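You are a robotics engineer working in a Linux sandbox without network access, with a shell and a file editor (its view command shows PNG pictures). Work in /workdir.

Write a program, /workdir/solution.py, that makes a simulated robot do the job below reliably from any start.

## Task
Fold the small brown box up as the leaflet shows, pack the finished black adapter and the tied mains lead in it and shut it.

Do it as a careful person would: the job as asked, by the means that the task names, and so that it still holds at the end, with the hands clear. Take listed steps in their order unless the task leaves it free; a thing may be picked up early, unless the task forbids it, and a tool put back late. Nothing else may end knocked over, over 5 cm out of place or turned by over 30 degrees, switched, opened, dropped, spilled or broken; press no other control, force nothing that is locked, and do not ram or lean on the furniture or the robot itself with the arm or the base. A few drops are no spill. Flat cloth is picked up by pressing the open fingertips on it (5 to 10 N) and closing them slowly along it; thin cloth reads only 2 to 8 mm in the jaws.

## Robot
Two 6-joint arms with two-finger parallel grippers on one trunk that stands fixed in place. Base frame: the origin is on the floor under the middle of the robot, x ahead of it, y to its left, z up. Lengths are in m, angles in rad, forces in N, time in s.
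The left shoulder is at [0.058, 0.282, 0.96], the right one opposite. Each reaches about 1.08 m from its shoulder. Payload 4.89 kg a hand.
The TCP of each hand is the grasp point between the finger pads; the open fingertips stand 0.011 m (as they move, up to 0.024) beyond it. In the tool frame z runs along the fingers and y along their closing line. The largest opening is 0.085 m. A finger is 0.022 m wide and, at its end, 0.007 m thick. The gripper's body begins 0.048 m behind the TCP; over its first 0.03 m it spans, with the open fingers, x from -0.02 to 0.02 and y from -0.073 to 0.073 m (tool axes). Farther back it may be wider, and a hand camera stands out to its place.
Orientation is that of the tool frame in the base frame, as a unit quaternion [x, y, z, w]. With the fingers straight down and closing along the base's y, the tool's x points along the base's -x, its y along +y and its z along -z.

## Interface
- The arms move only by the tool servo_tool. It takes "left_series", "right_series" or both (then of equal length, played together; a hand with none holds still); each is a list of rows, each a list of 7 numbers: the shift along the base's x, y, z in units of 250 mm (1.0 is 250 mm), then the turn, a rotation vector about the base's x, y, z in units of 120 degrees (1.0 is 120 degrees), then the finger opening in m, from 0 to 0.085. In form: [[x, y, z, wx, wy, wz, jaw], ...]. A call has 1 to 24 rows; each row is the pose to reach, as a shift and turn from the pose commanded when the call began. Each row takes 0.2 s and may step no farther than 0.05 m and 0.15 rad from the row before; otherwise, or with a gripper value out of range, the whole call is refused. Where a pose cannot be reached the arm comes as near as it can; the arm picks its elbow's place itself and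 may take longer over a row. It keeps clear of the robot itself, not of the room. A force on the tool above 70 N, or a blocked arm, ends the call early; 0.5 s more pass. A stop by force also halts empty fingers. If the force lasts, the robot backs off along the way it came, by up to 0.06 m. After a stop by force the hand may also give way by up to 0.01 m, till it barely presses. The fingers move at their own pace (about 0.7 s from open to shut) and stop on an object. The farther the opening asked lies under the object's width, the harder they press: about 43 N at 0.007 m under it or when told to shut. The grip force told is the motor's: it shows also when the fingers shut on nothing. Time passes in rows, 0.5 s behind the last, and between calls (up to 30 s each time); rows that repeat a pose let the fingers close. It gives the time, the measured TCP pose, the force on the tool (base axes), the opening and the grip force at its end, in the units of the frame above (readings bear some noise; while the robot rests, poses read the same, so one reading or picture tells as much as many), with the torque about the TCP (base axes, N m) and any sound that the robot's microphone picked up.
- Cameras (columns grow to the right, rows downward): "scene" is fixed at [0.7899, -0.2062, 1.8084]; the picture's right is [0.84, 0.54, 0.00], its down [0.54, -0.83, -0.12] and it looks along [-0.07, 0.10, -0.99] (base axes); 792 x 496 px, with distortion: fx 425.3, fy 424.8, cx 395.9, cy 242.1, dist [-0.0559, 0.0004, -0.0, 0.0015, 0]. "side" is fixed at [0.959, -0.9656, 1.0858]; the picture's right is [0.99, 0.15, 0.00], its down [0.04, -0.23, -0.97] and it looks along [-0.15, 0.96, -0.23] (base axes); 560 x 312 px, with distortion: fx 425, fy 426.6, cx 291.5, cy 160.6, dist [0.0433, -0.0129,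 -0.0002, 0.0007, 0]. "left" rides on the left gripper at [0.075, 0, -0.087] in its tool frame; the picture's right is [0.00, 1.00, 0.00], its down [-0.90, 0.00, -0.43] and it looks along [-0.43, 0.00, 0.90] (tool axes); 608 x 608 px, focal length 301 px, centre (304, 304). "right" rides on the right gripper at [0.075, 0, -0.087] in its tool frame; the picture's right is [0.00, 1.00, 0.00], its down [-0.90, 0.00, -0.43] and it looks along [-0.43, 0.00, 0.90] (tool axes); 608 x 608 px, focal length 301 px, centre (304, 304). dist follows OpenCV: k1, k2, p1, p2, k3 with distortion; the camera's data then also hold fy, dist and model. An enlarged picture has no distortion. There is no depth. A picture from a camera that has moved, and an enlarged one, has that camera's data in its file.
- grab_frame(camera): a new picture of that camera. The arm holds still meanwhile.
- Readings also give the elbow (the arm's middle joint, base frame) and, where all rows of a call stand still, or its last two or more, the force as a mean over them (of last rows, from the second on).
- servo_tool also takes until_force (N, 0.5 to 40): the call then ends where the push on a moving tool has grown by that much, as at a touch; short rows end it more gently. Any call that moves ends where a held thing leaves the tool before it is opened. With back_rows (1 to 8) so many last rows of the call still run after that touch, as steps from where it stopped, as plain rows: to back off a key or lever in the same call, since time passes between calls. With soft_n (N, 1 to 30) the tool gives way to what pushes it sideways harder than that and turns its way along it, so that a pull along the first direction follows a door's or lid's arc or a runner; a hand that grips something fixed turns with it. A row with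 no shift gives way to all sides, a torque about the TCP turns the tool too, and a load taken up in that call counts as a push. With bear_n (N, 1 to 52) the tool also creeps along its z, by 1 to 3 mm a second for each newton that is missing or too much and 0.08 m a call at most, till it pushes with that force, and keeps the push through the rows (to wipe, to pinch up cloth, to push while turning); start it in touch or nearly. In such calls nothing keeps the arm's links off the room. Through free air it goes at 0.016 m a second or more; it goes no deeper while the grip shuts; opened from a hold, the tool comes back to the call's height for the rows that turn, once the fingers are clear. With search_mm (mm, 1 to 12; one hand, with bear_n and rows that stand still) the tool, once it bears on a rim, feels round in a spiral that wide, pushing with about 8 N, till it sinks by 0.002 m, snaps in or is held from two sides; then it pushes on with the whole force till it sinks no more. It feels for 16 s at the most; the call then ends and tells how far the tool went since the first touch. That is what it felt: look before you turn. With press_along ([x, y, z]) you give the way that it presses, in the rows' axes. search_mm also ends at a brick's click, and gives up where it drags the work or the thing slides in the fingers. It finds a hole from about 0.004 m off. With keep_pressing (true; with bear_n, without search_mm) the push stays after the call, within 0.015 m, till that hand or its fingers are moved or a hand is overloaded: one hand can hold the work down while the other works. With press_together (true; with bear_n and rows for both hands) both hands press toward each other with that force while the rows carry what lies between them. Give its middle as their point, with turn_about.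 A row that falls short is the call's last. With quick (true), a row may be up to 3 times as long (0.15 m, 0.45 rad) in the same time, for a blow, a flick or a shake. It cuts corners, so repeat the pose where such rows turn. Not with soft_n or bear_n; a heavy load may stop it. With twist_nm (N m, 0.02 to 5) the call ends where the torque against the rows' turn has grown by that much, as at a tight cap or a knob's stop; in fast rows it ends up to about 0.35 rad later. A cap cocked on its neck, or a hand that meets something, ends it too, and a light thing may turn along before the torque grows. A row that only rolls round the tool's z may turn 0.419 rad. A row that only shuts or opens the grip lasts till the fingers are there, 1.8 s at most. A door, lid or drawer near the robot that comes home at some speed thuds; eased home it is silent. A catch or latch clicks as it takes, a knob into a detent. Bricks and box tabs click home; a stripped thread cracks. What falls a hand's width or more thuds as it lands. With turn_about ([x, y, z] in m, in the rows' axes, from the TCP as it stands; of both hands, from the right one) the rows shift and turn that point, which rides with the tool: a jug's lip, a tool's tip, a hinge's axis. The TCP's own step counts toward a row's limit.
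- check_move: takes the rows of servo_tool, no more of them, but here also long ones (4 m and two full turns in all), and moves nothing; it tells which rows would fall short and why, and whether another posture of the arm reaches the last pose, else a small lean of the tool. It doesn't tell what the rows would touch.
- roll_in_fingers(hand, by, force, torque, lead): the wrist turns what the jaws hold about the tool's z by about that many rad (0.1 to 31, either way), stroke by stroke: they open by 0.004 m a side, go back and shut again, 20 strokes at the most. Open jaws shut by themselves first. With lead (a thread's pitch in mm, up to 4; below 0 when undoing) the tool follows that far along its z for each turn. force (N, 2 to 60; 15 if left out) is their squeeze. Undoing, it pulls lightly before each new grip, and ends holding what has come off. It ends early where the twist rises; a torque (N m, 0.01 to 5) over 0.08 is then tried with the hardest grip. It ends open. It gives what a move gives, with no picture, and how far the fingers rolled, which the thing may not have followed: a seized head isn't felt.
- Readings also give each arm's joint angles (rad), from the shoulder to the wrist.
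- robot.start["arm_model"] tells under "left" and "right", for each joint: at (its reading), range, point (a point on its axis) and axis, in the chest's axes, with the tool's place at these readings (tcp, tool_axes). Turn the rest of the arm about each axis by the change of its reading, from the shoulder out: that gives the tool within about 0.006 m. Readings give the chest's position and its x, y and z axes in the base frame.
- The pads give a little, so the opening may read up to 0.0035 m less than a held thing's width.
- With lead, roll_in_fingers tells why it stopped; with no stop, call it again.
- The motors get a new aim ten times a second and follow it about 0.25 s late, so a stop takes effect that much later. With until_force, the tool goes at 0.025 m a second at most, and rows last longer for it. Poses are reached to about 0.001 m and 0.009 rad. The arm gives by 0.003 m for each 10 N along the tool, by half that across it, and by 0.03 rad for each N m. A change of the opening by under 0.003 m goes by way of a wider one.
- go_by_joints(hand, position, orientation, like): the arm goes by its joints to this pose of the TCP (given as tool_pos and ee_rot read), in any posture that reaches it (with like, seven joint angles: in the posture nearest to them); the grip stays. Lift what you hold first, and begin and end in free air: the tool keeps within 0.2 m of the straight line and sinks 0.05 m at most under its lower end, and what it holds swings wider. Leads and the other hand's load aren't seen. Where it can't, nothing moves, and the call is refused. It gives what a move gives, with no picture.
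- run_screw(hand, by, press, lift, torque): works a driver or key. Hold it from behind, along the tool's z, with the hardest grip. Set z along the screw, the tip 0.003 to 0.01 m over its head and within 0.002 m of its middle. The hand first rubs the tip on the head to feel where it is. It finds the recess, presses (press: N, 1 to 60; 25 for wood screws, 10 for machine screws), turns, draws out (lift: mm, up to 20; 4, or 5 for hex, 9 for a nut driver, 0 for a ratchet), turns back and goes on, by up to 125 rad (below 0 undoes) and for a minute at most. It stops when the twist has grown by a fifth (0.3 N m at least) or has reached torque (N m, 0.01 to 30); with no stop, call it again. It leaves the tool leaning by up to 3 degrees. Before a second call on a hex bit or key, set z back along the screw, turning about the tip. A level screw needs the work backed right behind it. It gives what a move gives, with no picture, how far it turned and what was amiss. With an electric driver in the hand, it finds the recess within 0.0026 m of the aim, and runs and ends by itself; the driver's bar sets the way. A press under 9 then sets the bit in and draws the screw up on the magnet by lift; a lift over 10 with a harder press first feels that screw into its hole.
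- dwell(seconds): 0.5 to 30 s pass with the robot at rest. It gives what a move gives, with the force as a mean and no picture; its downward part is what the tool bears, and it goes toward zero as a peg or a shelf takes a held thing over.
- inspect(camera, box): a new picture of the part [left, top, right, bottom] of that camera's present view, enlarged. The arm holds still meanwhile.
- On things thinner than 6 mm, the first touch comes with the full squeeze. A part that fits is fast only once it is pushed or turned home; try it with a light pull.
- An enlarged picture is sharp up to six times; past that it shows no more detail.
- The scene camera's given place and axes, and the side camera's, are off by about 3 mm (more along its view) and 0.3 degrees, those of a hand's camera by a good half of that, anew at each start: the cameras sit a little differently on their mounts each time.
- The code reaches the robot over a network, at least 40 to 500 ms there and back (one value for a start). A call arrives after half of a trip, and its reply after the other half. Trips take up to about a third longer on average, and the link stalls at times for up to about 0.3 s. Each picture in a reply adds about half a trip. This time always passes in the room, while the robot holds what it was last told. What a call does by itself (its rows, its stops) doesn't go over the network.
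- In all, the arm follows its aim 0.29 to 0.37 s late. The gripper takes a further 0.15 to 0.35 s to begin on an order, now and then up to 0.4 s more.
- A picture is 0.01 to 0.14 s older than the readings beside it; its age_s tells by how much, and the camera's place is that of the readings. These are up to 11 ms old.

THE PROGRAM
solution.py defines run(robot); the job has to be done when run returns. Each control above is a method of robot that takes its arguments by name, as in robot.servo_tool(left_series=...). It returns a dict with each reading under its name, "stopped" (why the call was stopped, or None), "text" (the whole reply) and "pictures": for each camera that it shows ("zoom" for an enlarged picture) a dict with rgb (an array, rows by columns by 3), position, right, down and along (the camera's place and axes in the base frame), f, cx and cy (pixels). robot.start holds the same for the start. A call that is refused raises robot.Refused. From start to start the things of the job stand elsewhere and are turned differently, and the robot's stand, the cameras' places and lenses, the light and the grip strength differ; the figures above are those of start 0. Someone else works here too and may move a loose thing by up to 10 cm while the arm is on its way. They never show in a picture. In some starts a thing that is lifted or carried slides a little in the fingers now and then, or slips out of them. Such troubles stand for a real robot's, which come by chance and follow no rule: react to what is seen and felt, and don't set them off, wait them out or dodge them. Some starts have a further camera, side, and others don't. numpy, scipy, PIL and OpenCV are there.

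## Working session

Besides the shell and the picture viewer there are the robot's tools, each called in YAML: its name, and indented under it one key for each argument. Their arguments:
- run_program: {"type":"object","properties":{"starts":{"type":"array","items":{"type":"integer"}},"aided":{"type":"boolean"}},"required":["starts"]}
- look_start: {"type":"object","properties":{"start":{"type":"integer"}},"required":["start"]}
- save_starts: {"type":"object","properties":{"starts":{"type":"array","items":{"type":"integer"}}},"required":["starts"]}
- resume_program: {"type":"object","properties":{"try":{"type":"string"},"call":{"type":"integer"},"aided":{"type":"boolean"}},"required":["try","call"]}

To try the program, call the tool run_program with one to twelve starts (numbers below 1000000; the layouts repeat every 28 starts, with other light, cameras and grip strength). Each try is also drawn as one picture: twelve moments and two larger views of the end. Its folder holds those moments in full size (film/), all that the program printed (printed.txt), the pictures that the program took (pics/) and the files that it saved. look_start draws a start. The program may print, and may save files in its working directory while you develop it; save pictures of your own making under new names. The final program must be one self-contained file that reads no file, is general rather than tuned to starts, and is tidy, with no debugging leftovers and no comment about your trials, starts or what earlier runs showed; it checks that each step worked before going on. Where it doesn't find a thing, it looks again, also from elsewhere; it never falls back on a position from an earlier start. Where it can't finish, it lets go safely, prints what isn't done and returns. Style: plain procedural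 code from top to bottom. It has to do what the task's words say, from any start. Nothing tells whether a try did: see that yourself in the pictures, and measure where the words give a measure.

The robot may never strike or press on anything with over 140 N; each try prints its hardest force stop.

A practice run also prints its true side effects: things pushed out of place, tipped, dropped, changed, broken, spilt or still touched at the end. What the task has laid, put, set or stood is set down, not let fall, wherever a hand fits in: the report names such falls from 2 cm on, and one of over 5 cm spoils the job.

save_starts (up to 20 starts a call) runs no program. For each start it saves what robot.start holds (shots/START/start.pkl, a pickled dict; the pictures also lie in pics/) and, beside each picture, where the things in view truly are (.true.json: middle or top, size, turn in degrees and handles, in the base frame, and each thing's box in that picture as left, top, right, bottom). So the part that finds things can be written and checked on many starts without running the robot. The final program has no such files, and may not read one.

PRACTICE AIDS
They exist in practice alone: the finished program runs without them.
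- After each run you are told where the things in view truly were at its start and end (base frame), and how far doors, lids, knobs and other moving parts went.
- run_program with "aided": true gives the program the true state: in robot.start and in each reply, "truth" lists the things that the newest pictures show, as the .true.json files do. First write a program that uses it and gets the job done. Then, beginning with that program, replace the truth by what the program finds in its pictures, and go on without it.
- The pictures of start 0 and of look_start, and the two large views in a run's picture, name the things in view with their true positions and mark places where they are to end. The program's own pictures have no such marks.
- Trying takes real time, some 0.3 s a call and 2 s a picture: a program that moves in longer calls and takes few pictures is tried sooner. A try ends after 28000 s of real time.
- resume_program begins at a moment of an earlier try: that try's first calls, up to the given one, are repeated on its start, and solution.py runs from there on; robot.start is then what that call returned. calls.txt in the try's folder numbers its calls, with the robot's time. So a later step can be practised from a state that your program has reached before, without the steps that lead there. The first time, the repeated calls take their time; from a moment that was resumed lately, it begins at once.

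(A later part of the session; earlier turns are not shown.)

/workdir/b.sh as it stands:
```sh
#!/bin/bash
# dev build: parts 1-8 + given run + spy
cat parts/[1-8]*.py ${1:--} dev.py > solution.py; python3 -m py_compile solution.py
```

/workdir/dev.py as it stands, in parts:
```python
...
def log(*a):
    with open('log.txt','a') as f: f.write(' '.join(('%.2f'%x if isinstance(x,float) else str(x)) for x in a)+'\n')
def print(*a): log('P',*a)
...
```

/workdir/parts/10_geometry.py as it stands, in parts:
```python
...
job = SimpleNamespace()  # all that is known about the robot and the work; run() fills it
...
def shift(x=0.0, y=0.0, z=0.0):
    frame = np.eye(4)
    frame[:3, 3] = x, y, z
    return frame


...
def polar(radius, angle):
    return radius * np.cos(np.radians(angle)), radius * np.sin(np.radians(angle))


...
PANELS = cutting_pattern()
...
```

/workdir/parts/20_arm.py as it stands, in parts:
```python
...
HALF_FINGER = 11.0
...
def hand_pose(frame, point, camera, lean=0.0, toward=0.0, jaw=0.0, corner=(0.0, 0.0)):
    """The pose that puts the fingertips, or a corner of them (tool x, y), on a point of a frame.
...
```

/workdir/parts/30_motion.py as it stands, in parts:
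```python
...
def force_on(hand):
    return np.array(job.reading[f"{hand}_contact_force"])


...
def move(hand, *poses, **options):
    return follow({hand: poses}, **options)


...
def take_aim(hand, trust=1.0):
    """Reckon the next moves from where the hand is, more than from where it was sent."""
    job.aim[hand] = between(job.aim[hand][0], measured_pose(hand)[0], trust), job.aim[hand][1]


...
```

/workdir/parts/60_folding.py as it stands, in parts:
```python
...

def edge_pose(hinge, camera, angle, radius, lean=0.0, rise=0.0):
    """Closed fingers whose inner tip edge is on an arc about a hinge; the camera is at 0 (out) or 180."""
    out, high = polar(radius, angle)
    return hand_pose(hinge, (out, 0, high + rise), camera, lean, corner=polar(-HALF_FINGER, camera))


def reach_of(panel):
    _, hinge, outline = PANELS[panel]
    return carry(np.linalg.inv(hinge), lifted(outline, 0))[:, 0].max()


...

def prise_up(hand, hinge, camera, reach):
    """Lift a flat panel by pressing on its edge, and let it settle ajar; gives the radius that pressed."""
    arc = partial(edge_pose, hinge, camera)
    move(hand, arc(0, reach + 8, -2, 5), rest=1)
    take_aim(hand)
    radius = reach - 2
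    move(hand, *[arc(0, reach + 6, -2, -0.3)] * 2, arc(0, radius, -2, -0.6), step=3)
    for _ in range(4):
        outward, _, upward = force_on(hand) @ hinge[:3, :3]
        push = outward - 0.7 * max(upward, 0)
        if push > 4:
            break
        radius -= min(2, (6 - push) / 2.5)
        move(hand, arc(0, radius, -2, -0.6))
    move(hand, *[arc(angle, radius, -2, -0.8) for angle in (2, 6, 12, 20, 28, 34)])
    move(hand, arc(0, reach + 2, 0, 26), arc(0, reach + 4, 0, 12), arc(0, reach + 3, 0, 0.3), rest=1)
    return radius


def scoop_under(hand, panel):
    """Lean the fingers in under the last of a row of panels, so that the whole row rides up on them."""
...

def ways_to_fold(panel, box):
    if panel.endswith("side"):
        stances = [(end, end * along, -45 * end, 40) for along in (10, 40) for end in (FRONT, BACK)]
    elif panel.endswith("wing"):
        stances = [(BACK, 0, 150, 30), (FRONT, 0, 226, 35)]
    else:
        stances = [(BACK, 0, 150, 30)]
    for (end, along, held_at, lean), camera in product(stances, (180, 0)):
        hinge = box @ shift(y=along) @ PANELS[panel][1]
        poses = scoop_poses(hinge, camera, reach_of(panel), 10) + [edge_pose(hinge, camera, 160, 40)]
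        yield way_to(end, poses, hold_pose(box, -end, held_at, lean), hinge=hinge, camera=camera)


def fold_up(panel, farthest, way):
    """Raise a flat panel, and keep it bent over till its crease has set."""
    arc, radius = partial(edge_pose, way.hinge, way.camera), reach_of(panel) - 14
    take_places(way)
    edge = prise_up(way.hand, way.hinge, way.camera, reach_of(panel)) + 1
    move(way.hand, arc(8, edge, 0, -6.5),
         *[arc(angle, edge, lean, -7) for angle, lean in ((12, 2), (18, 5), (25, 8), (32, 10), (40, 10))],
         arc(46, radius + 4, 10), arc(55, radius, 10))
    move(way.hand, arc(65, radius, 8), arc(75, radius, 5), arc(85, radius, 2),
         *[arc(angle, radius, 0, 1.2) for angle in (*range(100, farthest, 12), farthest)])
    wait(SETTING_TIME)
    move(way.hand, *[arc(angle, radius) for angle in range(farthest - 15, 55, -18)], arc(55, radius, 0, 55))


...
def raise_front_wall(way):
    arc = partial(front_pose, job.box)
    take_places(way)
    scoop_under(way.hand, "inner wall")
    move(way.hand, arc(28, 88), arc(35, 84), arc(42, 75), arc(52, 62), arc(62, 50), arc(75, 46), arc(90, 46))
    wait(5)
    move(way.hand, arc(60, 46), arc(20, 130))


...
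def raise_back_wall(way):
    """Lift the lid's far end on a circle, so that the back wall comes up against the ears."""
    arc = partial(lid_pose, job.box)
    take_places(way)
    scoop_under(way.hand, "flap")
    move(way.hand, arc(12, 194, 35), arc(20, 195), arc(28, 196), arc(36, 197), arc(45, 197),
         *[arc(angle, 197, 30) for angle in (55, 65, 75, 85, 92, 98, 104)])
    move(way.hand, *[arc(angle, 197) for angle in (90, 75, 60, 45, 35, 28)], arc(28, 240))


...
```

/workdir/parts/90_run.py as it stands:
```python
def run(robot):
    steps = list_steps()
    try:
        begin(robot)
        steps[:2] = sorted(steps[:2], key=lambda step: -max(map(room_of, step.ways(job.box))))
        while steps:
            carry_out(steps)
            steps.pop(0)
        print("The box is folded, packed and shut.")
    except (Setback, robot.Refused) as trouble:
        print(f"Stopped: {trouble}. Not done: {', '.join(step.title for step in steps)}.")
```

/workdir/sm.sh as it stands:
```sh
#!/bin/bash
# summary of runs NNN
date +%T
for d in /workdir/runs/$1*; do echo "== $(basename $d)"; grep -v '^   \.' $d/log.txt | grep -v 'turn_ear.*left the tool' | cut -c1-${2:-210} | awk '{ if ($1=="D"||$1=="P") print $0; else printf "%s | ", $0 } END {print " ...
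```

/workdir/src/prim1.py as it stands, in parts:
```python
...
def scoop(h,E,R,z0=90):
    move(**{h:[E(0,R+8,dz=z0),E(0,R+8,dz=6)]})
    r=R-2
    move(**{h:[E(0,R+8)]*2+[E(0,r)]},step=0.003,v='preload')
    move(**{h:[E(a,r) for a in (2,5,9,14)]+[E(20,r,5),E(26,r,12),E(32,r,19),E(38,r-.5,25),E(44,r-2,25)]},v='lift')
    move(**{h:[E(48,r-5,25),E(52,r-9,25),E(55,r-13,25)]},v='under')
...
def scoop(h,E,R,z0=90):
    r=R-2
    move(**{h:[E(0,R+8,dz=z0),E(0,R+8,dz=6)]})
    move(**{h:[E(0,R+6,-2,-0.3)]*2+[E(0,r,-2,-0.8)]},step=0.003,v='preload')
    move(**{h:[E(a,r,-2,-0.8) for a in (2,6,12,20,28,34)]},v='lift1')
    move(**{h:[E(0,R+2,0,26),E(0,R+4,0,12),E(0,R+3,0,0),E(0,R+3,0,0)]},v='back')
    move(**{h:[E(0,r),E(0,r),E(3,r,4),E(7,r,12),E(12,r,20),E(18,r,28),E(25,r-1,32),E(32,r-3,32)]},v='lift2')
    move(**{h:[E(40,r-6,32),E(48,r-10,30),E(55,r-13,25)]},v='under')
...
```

```bash
cd /workdir && ./sm.sh 028 170
```

```text
19:06:46
== 028_start14
S  0.71 [-1.4 3. -0.5] | S  0.96 [-0. 0.4 -0.1] | S  0.96 [ 0.7 0.4 -0.1] RS=95(95) RF=-37(-37) RB=-37(-37) | D 62 fold up the right side
B slid to [170.   0.  -0.] | S  1.00 [0.6 0.3 0. ] | S  1.00 [ 0.3 -0.1 0. ] LS=96(96) LF=-41(-41) LB=-41(-40) | D 130 fold up the left side
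S  1.00 [0.5 0.1 0. ] LS=90(91) LF=90(90) | D 174 turn in the left front ear
S  1.00 [ 0.3 0.1 -0.1] RS=91(92) RF=89(90) | D 217 turn in the right front ear
S  0.99 [0.4 0.5 0. ] LS=90(91) LB=90(90) | D 260 turn in the left back ear
S  0.98 [0.3 0.1 0. ] RS=91(91) RB=89(90) | D 303 turn in the right back ear
S  0.99 [ 0.7 -0.4 0.1] FW=48(50) IW=6(5) | D 339 raise the front wall
   ! 129 359 f>roll_front_wall  r [ -0.2 -49.2 15.6] F[ 0.1 -1.7 -0.5] j27.0 WT=102 IW=51 BW=1 stopped in row 19 (right hand): the held thing left the tool; the commanded |    ! 135 372 f>roll_front_wall  r [ 0.1 -59.5 57.1] F[-1.2 -0.7 10.1] j0.1 WT=88 IW=91 heard: click, click | S  0.95 [-0. -0.3 -0.1] FW=90(89) WT=88(90) IW=91(90) | D 377 roll the front wall over the ears
S  0.92 [ 0.3 0.7 -0.2] BW=33(33) LID=2(1) FL=13(13) | D 410 raise the back wall
S  0.94 [-0.1 0.1 -0. ] BW=1(2) LID=-0(-0) | D 442 lay the lid back
S  0.95 [-0.1 -0.1 0.1] LW=92(92) | D 484 fold up the left wing
S  0.92 [ 0.3 -0.1 -0.1] RW=92(93) | D 525 fold up the right wing
S  0.93 [0.5 0.4 0.2] FL=74(74) | D 568 fold up the flap
S  0.93 [ 0.1 0.4 -0.1] BW=27(28) | D 603 stand the lid up
C adapter True [-6.  1. -5.] | T adapter right [11.  4. -0.] | C adapter True [-7. -0. -3.] | S  0.95 [-0.3 0.2 -0.2] | D 649 pack the adapter
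C lead True [ 1. -0.  1.] | T lead left [ 7. 37. -0.] | C lead True [-0. -0.  1.] | S  0.95 [-0.1 -0.2 -0.1] | D 685 pack the lead
S  0.92 [-0.2 0. -0.2] BW=89(89) LID=91(86) FL=89(95) | D 711 shut the lid
P The box is folded, packed and shut.

== 028_start17
S  1.00 [ 1.8 0.6 -0.1] | S  1.00 [ 0.3 -0.4 -0.1] | S  0.99 [-0.4 -0.8 -0.1] RS=95(95) RF=-38(-38) RB=-38(-37) | D 64 fold up the right side
S  1.00 [-0.1 -0.2 -0. ] LS=96(96) LF=-40(-40) LB=-40(-40) | D 113 fold up the left side
S  1.00 [ 0.1 -0.1 -0.2] LS=90(90) LF=89(90) | D 156 turn in the left front ear
S  0.99 [-0.1 -0.4 -0.1] RS=91(91) RF=89(90) | D 199 turn in the right front ear
S  0.98 [ 0.4 -0.7 -0.1] LS=92(91) LB=89(90) | D 242 turn in the left back ear
S  0.99 [ 0.2 -0.7 -0.1] RS=92(92) RB=90(90) | D 285 turn in the right back ear
S  0.99 [-0.2 0.5 0.1] FW=48(49) IW=6(6) | D 322 raise the front wall
C adapter True [-7.  3. -7.] | T adapter right [  86. -306.  138.] | S  0.99 [0.2 0.1 0. ] |    ! 139 378 f>roll_front_wall  r [ 0.5 -59.2 57.2] F[-2. 1.5 11.1] j0.0 WT=88 IW=91 heard: click, click | S  0.94 [-0.3 -0.4 -0.1] FW=90(90) WT=88(90) IW=91(90) | D 383 roll the front wall over the ears
S  0.94 [ 0.1 -0.4 -0.1] BW=33(33) LID=2(2) FL=14(14) | D 417 raise the back wall
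S  0.98 [-0.2 -0.5 0.1] BW=1(1) LID=-0(1) | D 449 lay the lid back
S  0.91 [-0.5 -0.2 -0.1] LW=92(92) | D 491 fold up the left wing
S  0.93 [ 0.3 -0.6 -0.1] RW=91(91) | D 533 fold up the right wing
S  0.92 [ 0.1 -0.3 0. ] FL=73(72) | D 576 fold up the flap
S  0.95 [ 0.1 -1.2 0.1] BW=27(27) | D 611 stand the lid up
C adapter True [-6.  1. -2.] | T adapter right [11.  4.  0.] | C adapter True [-7.  1. -4.] | S  0.92 [ 0.4 -1.5 0. ] | D 659 pack the adapter
C lead True [-1. -2. -2.] | T lead left [ 7. 37.  0.] | C lead True [-1. -1.  1.] | S  0.96 [-0.2 -1.2 0. ] | D 696 pack the lead
S  0.92 [ 0. -1. -0.1] BW=88(88) LID=91(87) FL=89(95) | D 723 shut the lid
P The box is folded, packed and shut.

== 028_start23
S  1.00 [-0.8 -2.1 -0.1] | S  1.00 [-0. 0.5 0.1] | S  1.00 [ 0.2 0.2 -0.1] LS=96(96) LF=-40(-40) LB=-40(-40) | D 66 fold up the left side
B slid to [170.  30. -12.] | S  0.96 [0.2 0.1 0.1] | S  0.96 [-0.3 0.7 -0. ] RS=96(95) RF=-40(-40) RB=-40(-39) | D 130 fold up the right side
S  0.98 [ 0.5 -0.1 0.1] LS=92(91) LF=90(90) | D 173 turn in the left front ear
S  0.95 [ 0.2 -0. 0.1] RS=92(92) RF=89(90) | D 218 turn in the right front ear
S  0.96 [ 0.2 -0. 0.1] LS=91(91) LB=89(90) | D 260 turn in the left back ear
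S  0.98 [0.4 0.1 0.1] RS=92(91) RB=89(90) | D 303 turn in the right back ear
S  0.87 [0. 0.3 0.1] FW=-0(48) IW=78(5) | D 339 raise the front wall
P Trouble as I tried to roll the front wall over the ears: the tabs did not click into the floor
S  0.89 [ 0.1 -0.3 0.2] FW=0(48) WT=2(0) IW=78(5) | P Trouble as I tried to roll the front wall over the ears: the tabs did not click into the floor
S  0.90 [-0.2 0.3 0.2] FW=0(48) WT=2(0) IW=78(6) | P Trouble as I tried to roll the front wall over the ears: the tabs did not click into the floor
S  0.89 [0.6 0.1 0.1] FW=0(47) WT=2(1) IW=78(6) | P Trouble as I tried to roll the front wall over the ears: the tabs did not click into the floor
S  0.89 [-0.3 -0.2 0.1] FW=-0(48) WT=2(0) IW=78(6) | P Stopped: could not roll the front wall over the ears. Not done: roll the front wall over the ears, raise the back wall, lay the lid back, fold up the left wing, fold up

== 028_start3
S  0.98 [ 0.6 -0.6 0. ] | S  0.99 [ 0.3 0.3 -0.1] | C adapter True [-7.  3. -6.] | P Trouble as I tried to fold up the left side: the fingers did not close on the adapter
S  0.99 [ 0.4 0.3 -0.1] LS=0(-1) LF=-0(0) LB=0(-0) | C adapter True [-7.  3. -8.] | T adapter right [-208. -200. -116.] | S  0.99 [ 0.6 0.1 -0. ] | S  0.98 [-0.3 -0.1 -0.1] LS=96(96) LF=-41(-36) LB=-41(-41) | D 121 fold up the left side
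S  0.99 [-0.2 0.1 0. ] RS=95(94) RF=-36(-36) RB=-36(-35) | D 166 fold up the right side
S  0.99 [ 0.2 -0.2 -0.1] LS=92(92) LF=90(90) | D 211 turn in the left front ear
S  0.99 [ 0.4 -0.5 -0. ] RS=91(91) RF=90(90) | D 257 turn in the right front ear
S  0.99 [-0.1 -0.1 -0.1] LS=92(92) LB=93(90) | D 301 turn in the left back ear
S  0.99 [-0.2 0. -0.1] RS=92(91) RB=93(91) | D 346 turn in the right back ear
B slid to [170.   0. -12.] | S  0.97 [ 0.2 -0.2 -0.1] | C adapter True [-7.  1. -4.] | T adapter right [  93. -311.  -78.] | S  0.89 [0.1 0.4 0. ] | S  0.74 [-1. 0.5 -0.1] FW=49(32) IW=-52(7) | S  0.72 [-1. 1.1 -0.3] FW=50(30) IW=-56(12) | S  0.70 [-1.9 0.7 -0.2] FW=50(30) IW=-57(12) | S  0.70 [-1.4 0.2 -0.5] FW=50(30) IW=-57(12) | P Stopped: could not raise the front wall. Not done: raise the front wall, roll the front wall over the ears, raise the back wall, lay the lid back, fold up the left wing

== 028_start8
S  0.99 [ 0. 0.4 -0. ] | S  1.00 [-0.1 0.3 -0.1] | C lead True [-0. -1.  0.] | S  0.99 [ 0.1 0.5 -0.1] LS=96(96) LF=-41(-42) LB=-41(-42) | D 69 fold up the left side
S  0.99 [ 0.1 0.1 -0. ] RS=94(94) RF=-34(-34) RB=-34(-33) | D 109 fold up the right side
S  0.98 [-0.5 -0.2 -0.1] LS=92(92) LF=90(90) | D 151 turn in the left front ear
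S  0.99 [-0.3 0.1 -0.1] RS=92(91) RF=89(90) | D 194 turn in the right front ear
B slid to [160.  90. -12.] | S  0.97 [-0.1 0.3 -0. ] | S  0.98 [-0.2 -0. -0.1] LS=90(90) LB=89(90) | D 258 turn in the left back ear
S  0.98 [-0.3 0.4 0. ] RS=92(91) RB=93(90) | D 300 turn in the right back ear
S  0.88 [-0.1 0.3 -0. ] FW=-0(42) IW=77(1) | D 335 raise the front wall
P Trouble as I tried to roll the front wall over the ears: the tabs did not click into the floor
S  0.86 [-0.2 0.1 -0.1] FW=0(42) WT=2(1) IW=77(1) | P Trouble as I tried to roll the front wall over the ears: the tabs did not click into the floor
S  0.87 [-0.3 -0.5 -0.1] FW=0(42) WT=2(1) IW=77(2) | P Trouble as I tried to roll the front wall over the ears: the tabs did not click into the floor
S  0.87 [0.1 0.4 0. ] FW=0(42) WT=2(1) IW=77(1) | P Trouble as I tried to roll the front wall over the ears: the tabs did not click into the floor
S  0.86 [-0.2 -0.3 -0.1] FW=0(42) WT=2(1) IW=77(1) | P Stopped: could not roll the front wall over the ears. Not done: roll the front wall over the ears, raise the back wall, lay the lid back, fold up the left wing, fold up
```

```bash
cd /workdir && for s in 14 8 23 3; do echo == $s; awk '/turn in the right back ear/{f=1} f&&/scoop|prise|raise_front/{print; n++} n>8{exit}' runs/028_start$s/log.txt | cut -c1-130; done; grep -B6 -m1 "did not close" runs/028_start3/log.txt | cut -c1-140; grep -h "pick_up " runs/028*/log.txt | cut -c1-120
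```

```text
== 14
   . 111 315 raise_front_wall>take_places  l [ 0.4 45.6 3.8] F[-1.9 0.1 16.1] j0.0  
   . 112 316 scoop_under>prise_up  r [ -0.1 -196.4 4.8] F[0.3 0.6 0.3] j0.2  
   . 113 318 scoop_under>prise_up  r [ 0.4 -188.2 0.4] F[ 0.4 -0.9 -0.4] j0.2  
   . 114 319 scoop_under>prise_up  r [ 0.3 -188. 0.5] F[ 1.5 -6.3 -0.4] j0.2  
   . 115 321 scoop_under>prise_up  r [ 0.1 -179.7 30.1] F[-1.3 -7.1 2.7] j0.2 WT=15 IW=17 
   . 116 322 scoop_under>prise_up  r [ -0.5 -193.1 1.2] F[-0.3 -0.3 -0.6] j0.2 WT=0 IW=3 
   . 117 326 raise_front_wall>scoop_under  r [ 0.1 -155.6 27. ] F[ 0.2 -0.6 0.4] j0.2 FW=15 WT=12 IW=17 
   . 118 328 f>raise_front_wall  r [ -0.4 -72.1 39.9] F[ 1.1 -1.3 -0.4] j0.2 FW=89 WT=2 IW=6 
   . 119 333 f>raise_front_wall   
== 8
   . 113 311 raise_front_wall>take_places  l [-1.4 44.8 3.6] F[-4.5 3. 14.8] j0.0  
   . 114 312 scoop_under>prise_up  r [ 1.2 -196.9 3.8] F[-0.7 0.1 -0.4] j0.1  
   . 115 314 scoop_under>prise_up  r [ 1. -189. 1.5] F[-1.1 -3.5 0.7] j0.1  
   . 116 315 scoop_under>prise_up  r [ 1.2 -188.9 1.1] F[-1.3 -6.1 0.6] j0.1  
   . 117 317 scoop_under>prise_up  r [ 0.1 -180.3 31.4] F[ 1.7 -4.5 1.3] j0.1 WT=15 IW=15 
   . 118 318 scoop_under>prise_up  r [ -1. -191.7 2.7] F[-0.1 0.5 -0.9] j0.1 WT=0 IW=1 
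   . 119 321 raise_front_wall>scoop_under  r [ -0.1 -164.2 37.9] F[ -5.9 -21.1 26.2] j0.1 IW=52 
   . 120 324 f>raise_front_wall  r [ 1.3 -72.5 40.8] F[ 0.4 -0.6 1.5] j0.1 FW=5 WT=10 IW=133 
   . 121 329 f>raise_front_wall   
== 23
   . 111 314 raise_front_wall>take_places  l [ 0.1 46. 3.8] F[ 2.1 3.3 12.3] j0.0  
   . 112 315 scoop_under>prise_up  r [ 2. -196. 5.3] F[0.2 0.6 0. ] j0.0  
   . 113 317 scoop_under>prise_up  r [ -0.3 -188.5 0.7] F[-0.6 -0.8 -0.3] j0.0  
   . 114 318 scoop_under>prise_up  r [ -0.6 -188.4 0.3] F[ 1.4 -3.5 -0.1] j0.0  
   . 115 319 scoop_under>prise_up  r [ -0.7 -188.3 0.7] F[ 0.8 -8.8 -0.5] j0.0  
   . 116 321 scoop_under>prise_up  r [ -0.8 -180.3 29.4] F[ 0.4 -6. 1.7] j0.0 WT=15 IW=16 
   . 117 323 scoop_under>prise_up  r [ -1.3 -192.1 1.8] F[ 0.5 0.6 -0.4] j0.0 WT=0 IW=1 
   . 118 326 raise_front_wall>scoop_under  r [ -1.2 -163.6 38.2] F[ -4.2 -18.2 22.4] j0.0 WT=2 IW=51 
   . 119 328 f>raise_front_wall  r [ -0.3 -72.4 38.7] F[-0.5 -1.7 0.4] j0.0 FW=4 WT=10 IW=135 
== 3
   . 143 410 raise_front_wall>take_places  l [-0.4 44.6 3.8] F[-1.6 1.4 12.4] j0.1  
   . 144 411 scoop_under>prise_up  r [ -0.6 -196.6 6.2] F[-0.3 -0.3 -0.7] j0.0  
   . 145 414 scoop_under>prise_up  r [ 0.5 -188.8 0. ] F[-0.5 -3.3 1.6] j0.0  
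   . 146 415 scoop_under>prise_up  r [ 0.5 -188.8 0.1] F[-1.4 -4.3 3. ] j0.0  
   . 147 416 scoop_under>prise_up  r [ 0.6 -188.7 0.1] F[-1.8 -8. 3.4] j0.0  
   . 148 418 scoop_under>prise_up  r [ 0. -180.2 29.7] F[ 0.3 -10. 3.6] j0.0 WT=14 IW=18 
   . 149 420 scoop_under>prise_up  r [ 1.1 -193.3 -0.2] F[-0.8 0.9 1.7] j0.0 WT=0 IW=4 
   . 150 423 raise_front_wall>scoop_under  r [ 0.8 -154.1 23.8] F[-0.7 -1.1 0.6] j0.0 FW=18 WT=10 IW=13 
   . 151 426 f>raise_front_wall  r [ -0.2 -72.4 37.5] F[ 2. -3.8 -0.6] j0.0 LF=100 RF=100 FW=91 WT=-23 IW=-108 BW=18 
   . 18 34 pick_up>travel  l [148.1 260.4 330.2] F[0.1 0.8 0.3] j85.0 r [-112.6 -239.9 122.4] F[0.8 0.1 0. ] j85.0  
   . 19 f>look_closely pic right 
C adapter True [-7.  3. -6.]
   . 20 37 take_to>pick_up  r [-107.4 -235.2 73.1] F[ 1.2 -0. 0.1] j85.0  
   . 21 40 pick_up>lower_until_touch  r [-107.5 -235.2 22. ] F[0.5 0.9 0. ] j85.0  
   . 22 44 take_to>pick_up  r [-107.5 -235.2 9.3] F[ 0.7 -0.5 -0.2] j0.0  
P Trouble as I tried to fold up the left side: the fingers did not close on the adapter
   . 223 610 take_to>pick_up  r [ 116.9 -305.9 71.3] F[ 0.7 -0.2 -0.3] j85.0  
   . 225 615 take_to>pick_up  r [ 117.2 -305.8 14.4] F[ 0.1 -0.7 -0.5] j60.0  
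   . 243 656 take_to>pick_up  l [115.3 346.1 60. ] F[0.3 0.7 0.1] j47.3  
   . 245 662 take_to>pick_up  l [115.3 345.8 7.8] F[-1.1 -0.7 0.5] j28.0  
   . 119 329 take_to>pick_up  r [ 34.2 -286.1 72. ] F[-0.6 -0.6 -0.1] j85.0  
   . 121 335 take_to>pick_up  r [ 33.3 -287. 15.7] F[-0.9 0.1 0.2] j60.5  
   . 226 618 take_to>pick_up  r [ 83. -305.3 70.6] F[ 1. -0.8 0.6] j85.0  
   . 228 624 take_to>pick_up  r [ 84.4 -304.7 13.8] F[-0.3 -0.3 1. ] j58.7  
   . 246 668 take_to>pick_up  l [134. 340.2 60.7] F[ 0.7 -0.1 0.3] j47.1  
   . 248 674 take_to>pick_up  l [133.3 339.4 7.7] F[-0.4 0.3 0.5] j28.5  
   . 20 37 take_to>pick_up  r [-107.4 -235.2 73.1] F[ 1.2 -0. 0.1] j85.0  
   . 22 44 take_to>pick_up  r [-107.5 -235.2 9.3] F[ 0.7 -0.5 -0.2] j0.0  
   . 29 58 take_to>pick_up  r [-174.4 -182.2 70.9] F[ 0.4 0.3 -0.5] j85.0  
   . 31 64 take_to>pick_up  r [-172.5 -182.2 15.9] F[-0.4 0.3 2.4] j61.3  
   . 131 378 take_to>pick_up  r [ 15.8 -300.9 72.1] F[ 0.4 -0.5 0.6] j85.0  
   . 133 384 take_to>pick_up  r [ 15.9 -303.3 14.7] F[-0.8 -0.3 1.1] j59.7  
```

```bash
cd /workdir && python3 - <<'E'
f='parts/60_folding.py'; s=open(f).read()
a=s.index('def edge_pose'); b=s.index('def reach_of')
s=s[:a]+'''def edge_pose(hinge, camera, angle, radius, lean=0.0, rise=0.0, overhang=0.0):
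    """Closed fingers whose inner side is on an arc about a hinge, at their tips or so far short of them.

    The camera is at 0 (outward) or 180."""
    out, high = polar(radius, angle)
    frame, jaw = hand_pose(hinge, (out, 0, high + rise), camera, lean, corner=polar(-HALF_FINGER, camera))
    return frame @ shift(z=overhang), jaw


'''+s[b:]
a=s.index('def prise_up'); b=s.index('def ways_to_fold')
s=s[:a]+'''def scoop(hand, hinge, camera, reach, lean, first_lift=34):
    """Get the fingertips under a flat panel: lift it by its edge, let it settle ajar, and slip in below."""
    arc = partial(edge_pose, hinge, camera)
    move(hand, arc(0, reach + 8, -2, 5), rest=1)
    take_aim(hand)
    radius = reach - 2
    move(hand, *[arc(0, reach + 6, -2, -0.3)] * 2, arc(0, radius, -2, -0.6), step=3)
    for _ in range(4):
        outward, _, upward = force_on(hand) @ hinge[:3, :3]
        push = outward - 0.7 * max(upward, 0)
        if push > 4:
            break
        radius -= min(2, (6 - push) / 2.5)
        move(hand, arc(0, radius, -2, -0.6))
    move(hand, *[arc(angle, radius, max(angle - 36, -2), -0.8)
                 for angle in (2, 6, *range(12, first_lift, 8), first_lift)])
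    move(hand, arc(0, reach + 2, 0, 26), arc(0, reach + 4, 0, 12), arc(0, reach + 3), rest=1)
    move(hand, *[arc(angle, radius + 1.5, lean * share, overhang=6.5)
                 for angle, share in ((8, 0), (12, 0.2), (18, 0.5), (25, 0.8), (32, 1), (40, 1))],
         arc(46, reach - 10, lean), arc(55, reach - 14, lean))


'''+s[b:]
a=s.index('    edge = prise_up'); b=s.index('    move(way.hand, arc(65, radius, 8)')
s=s[:a]+'    scoop(way.hand, way.hinge, way.camera, reach_of(panel), 10)\n'+s[b:]
s=s.replace('scoop_under(way.hand, "flap")','scoop(way.hand, job.box @ PANELS["flap"][1], 0, reach_of("flap"), 32)')
s=s.replace('scoop_under(way.hand, "inner wall")','scoop(way.hand, job.box @ PANELS["inner wall"][1], 0, reach_of("inner wall"), 32, first_lift=56)')
s=s.replace("arc(28, 88), arc(35, 84), arc(42, 75), arc(52, 62), arc(62, 50), arc(75, 46), arc(90, 46))","*[arc(angle, 96) for angle in range(30, 65, 8)], arc(70, 85), arc(76, 70), arc(82, 55), arc(90, 46))")
open(f,'w').write(s)
E
cat > sm.sh <<'E'
#!/bin/bash
# summary of runs NNN
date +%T
for d in /workdir/runs/$1*; do echo "== $(basename $d)"; python3 - $d/log.txt ${2:-170} <<'P'
import sys,re
W=int(sys.argv[2]); o=''
for l in open(sys.argv[1]).read().split('\n'):
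    if l.startswith('   .') or not l or ('left the tool' in l and re.search('turn_ear|roll_front|stand_lid',l)): continue
    if l.startswith('S'):
        m=re.match(r'S (NOTSEEN)? ([\d.]+) \[(.*?)\](.*)',l)
        if m:
            e=max(abs(float(x)) for x in m[3].split()); fs=re.findall(r'(\w+)=(-?\d+)\((-?\d+)\)',m[4])
            t=(' NOTSEEN' if m[1] else '')+(' a%s'%m[2] if float(m[2])<0.85 else '')+(' e%.1f'%e if e>1.2 and o else '')
            t+=''.join(' %s=%s(%s)'%f if abs(int(f[1])-int(f[2]))>7 else ' %s%s'%f[:2] if k==0 else '' for k,f in enumerate(fs)); o+=t or '.'
        else: o+=' '+' '.join(l.split()[1:2])
    elif l.startswith('D'): o+=';'
    elif l.startswith('   !') and 'click' in l: o+=' <%s>'%l.split('heard: ')[1]
    elif l.startswith('C'): o+=' C'+l[2]+('-' if 'False' in l else '+')+re.sub(r'\.| (?= )|(?<=\[) +','',l[l.find('['):] if '[' in l else '')
    elif l[0] in 'TB' and l[1]==' ': o+=' '+re.sub(r'\.| (?= )|(?<=\[) +','',l)
    else: o+='\n'+l[:W]+'\n'
print(o.replace('\n\n','\n').rstrip())
P
done
E
./b.sh parts/90_run.py; ./sm.sh 028_start17
```

```text
19:11:39
== 028_start17
.. RS95; LS96; LS90; RS91; LS92; RS92; FW48; Ca+[-7 3 -7] T adapter right [ 86 -306 138]. <click, click> FW90; BW33; BW1; LW92; RW91; FL73; BW27; Ca+[-6 1 -2] T adapter right [11 4 0] Ca+[-7 1 -4] e1.5; Cl+[-1 -2 -2] T lead left [7 37 0] Cl+[-1 -1 1].; BW88;
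P The box is folded, packed and shut.
```

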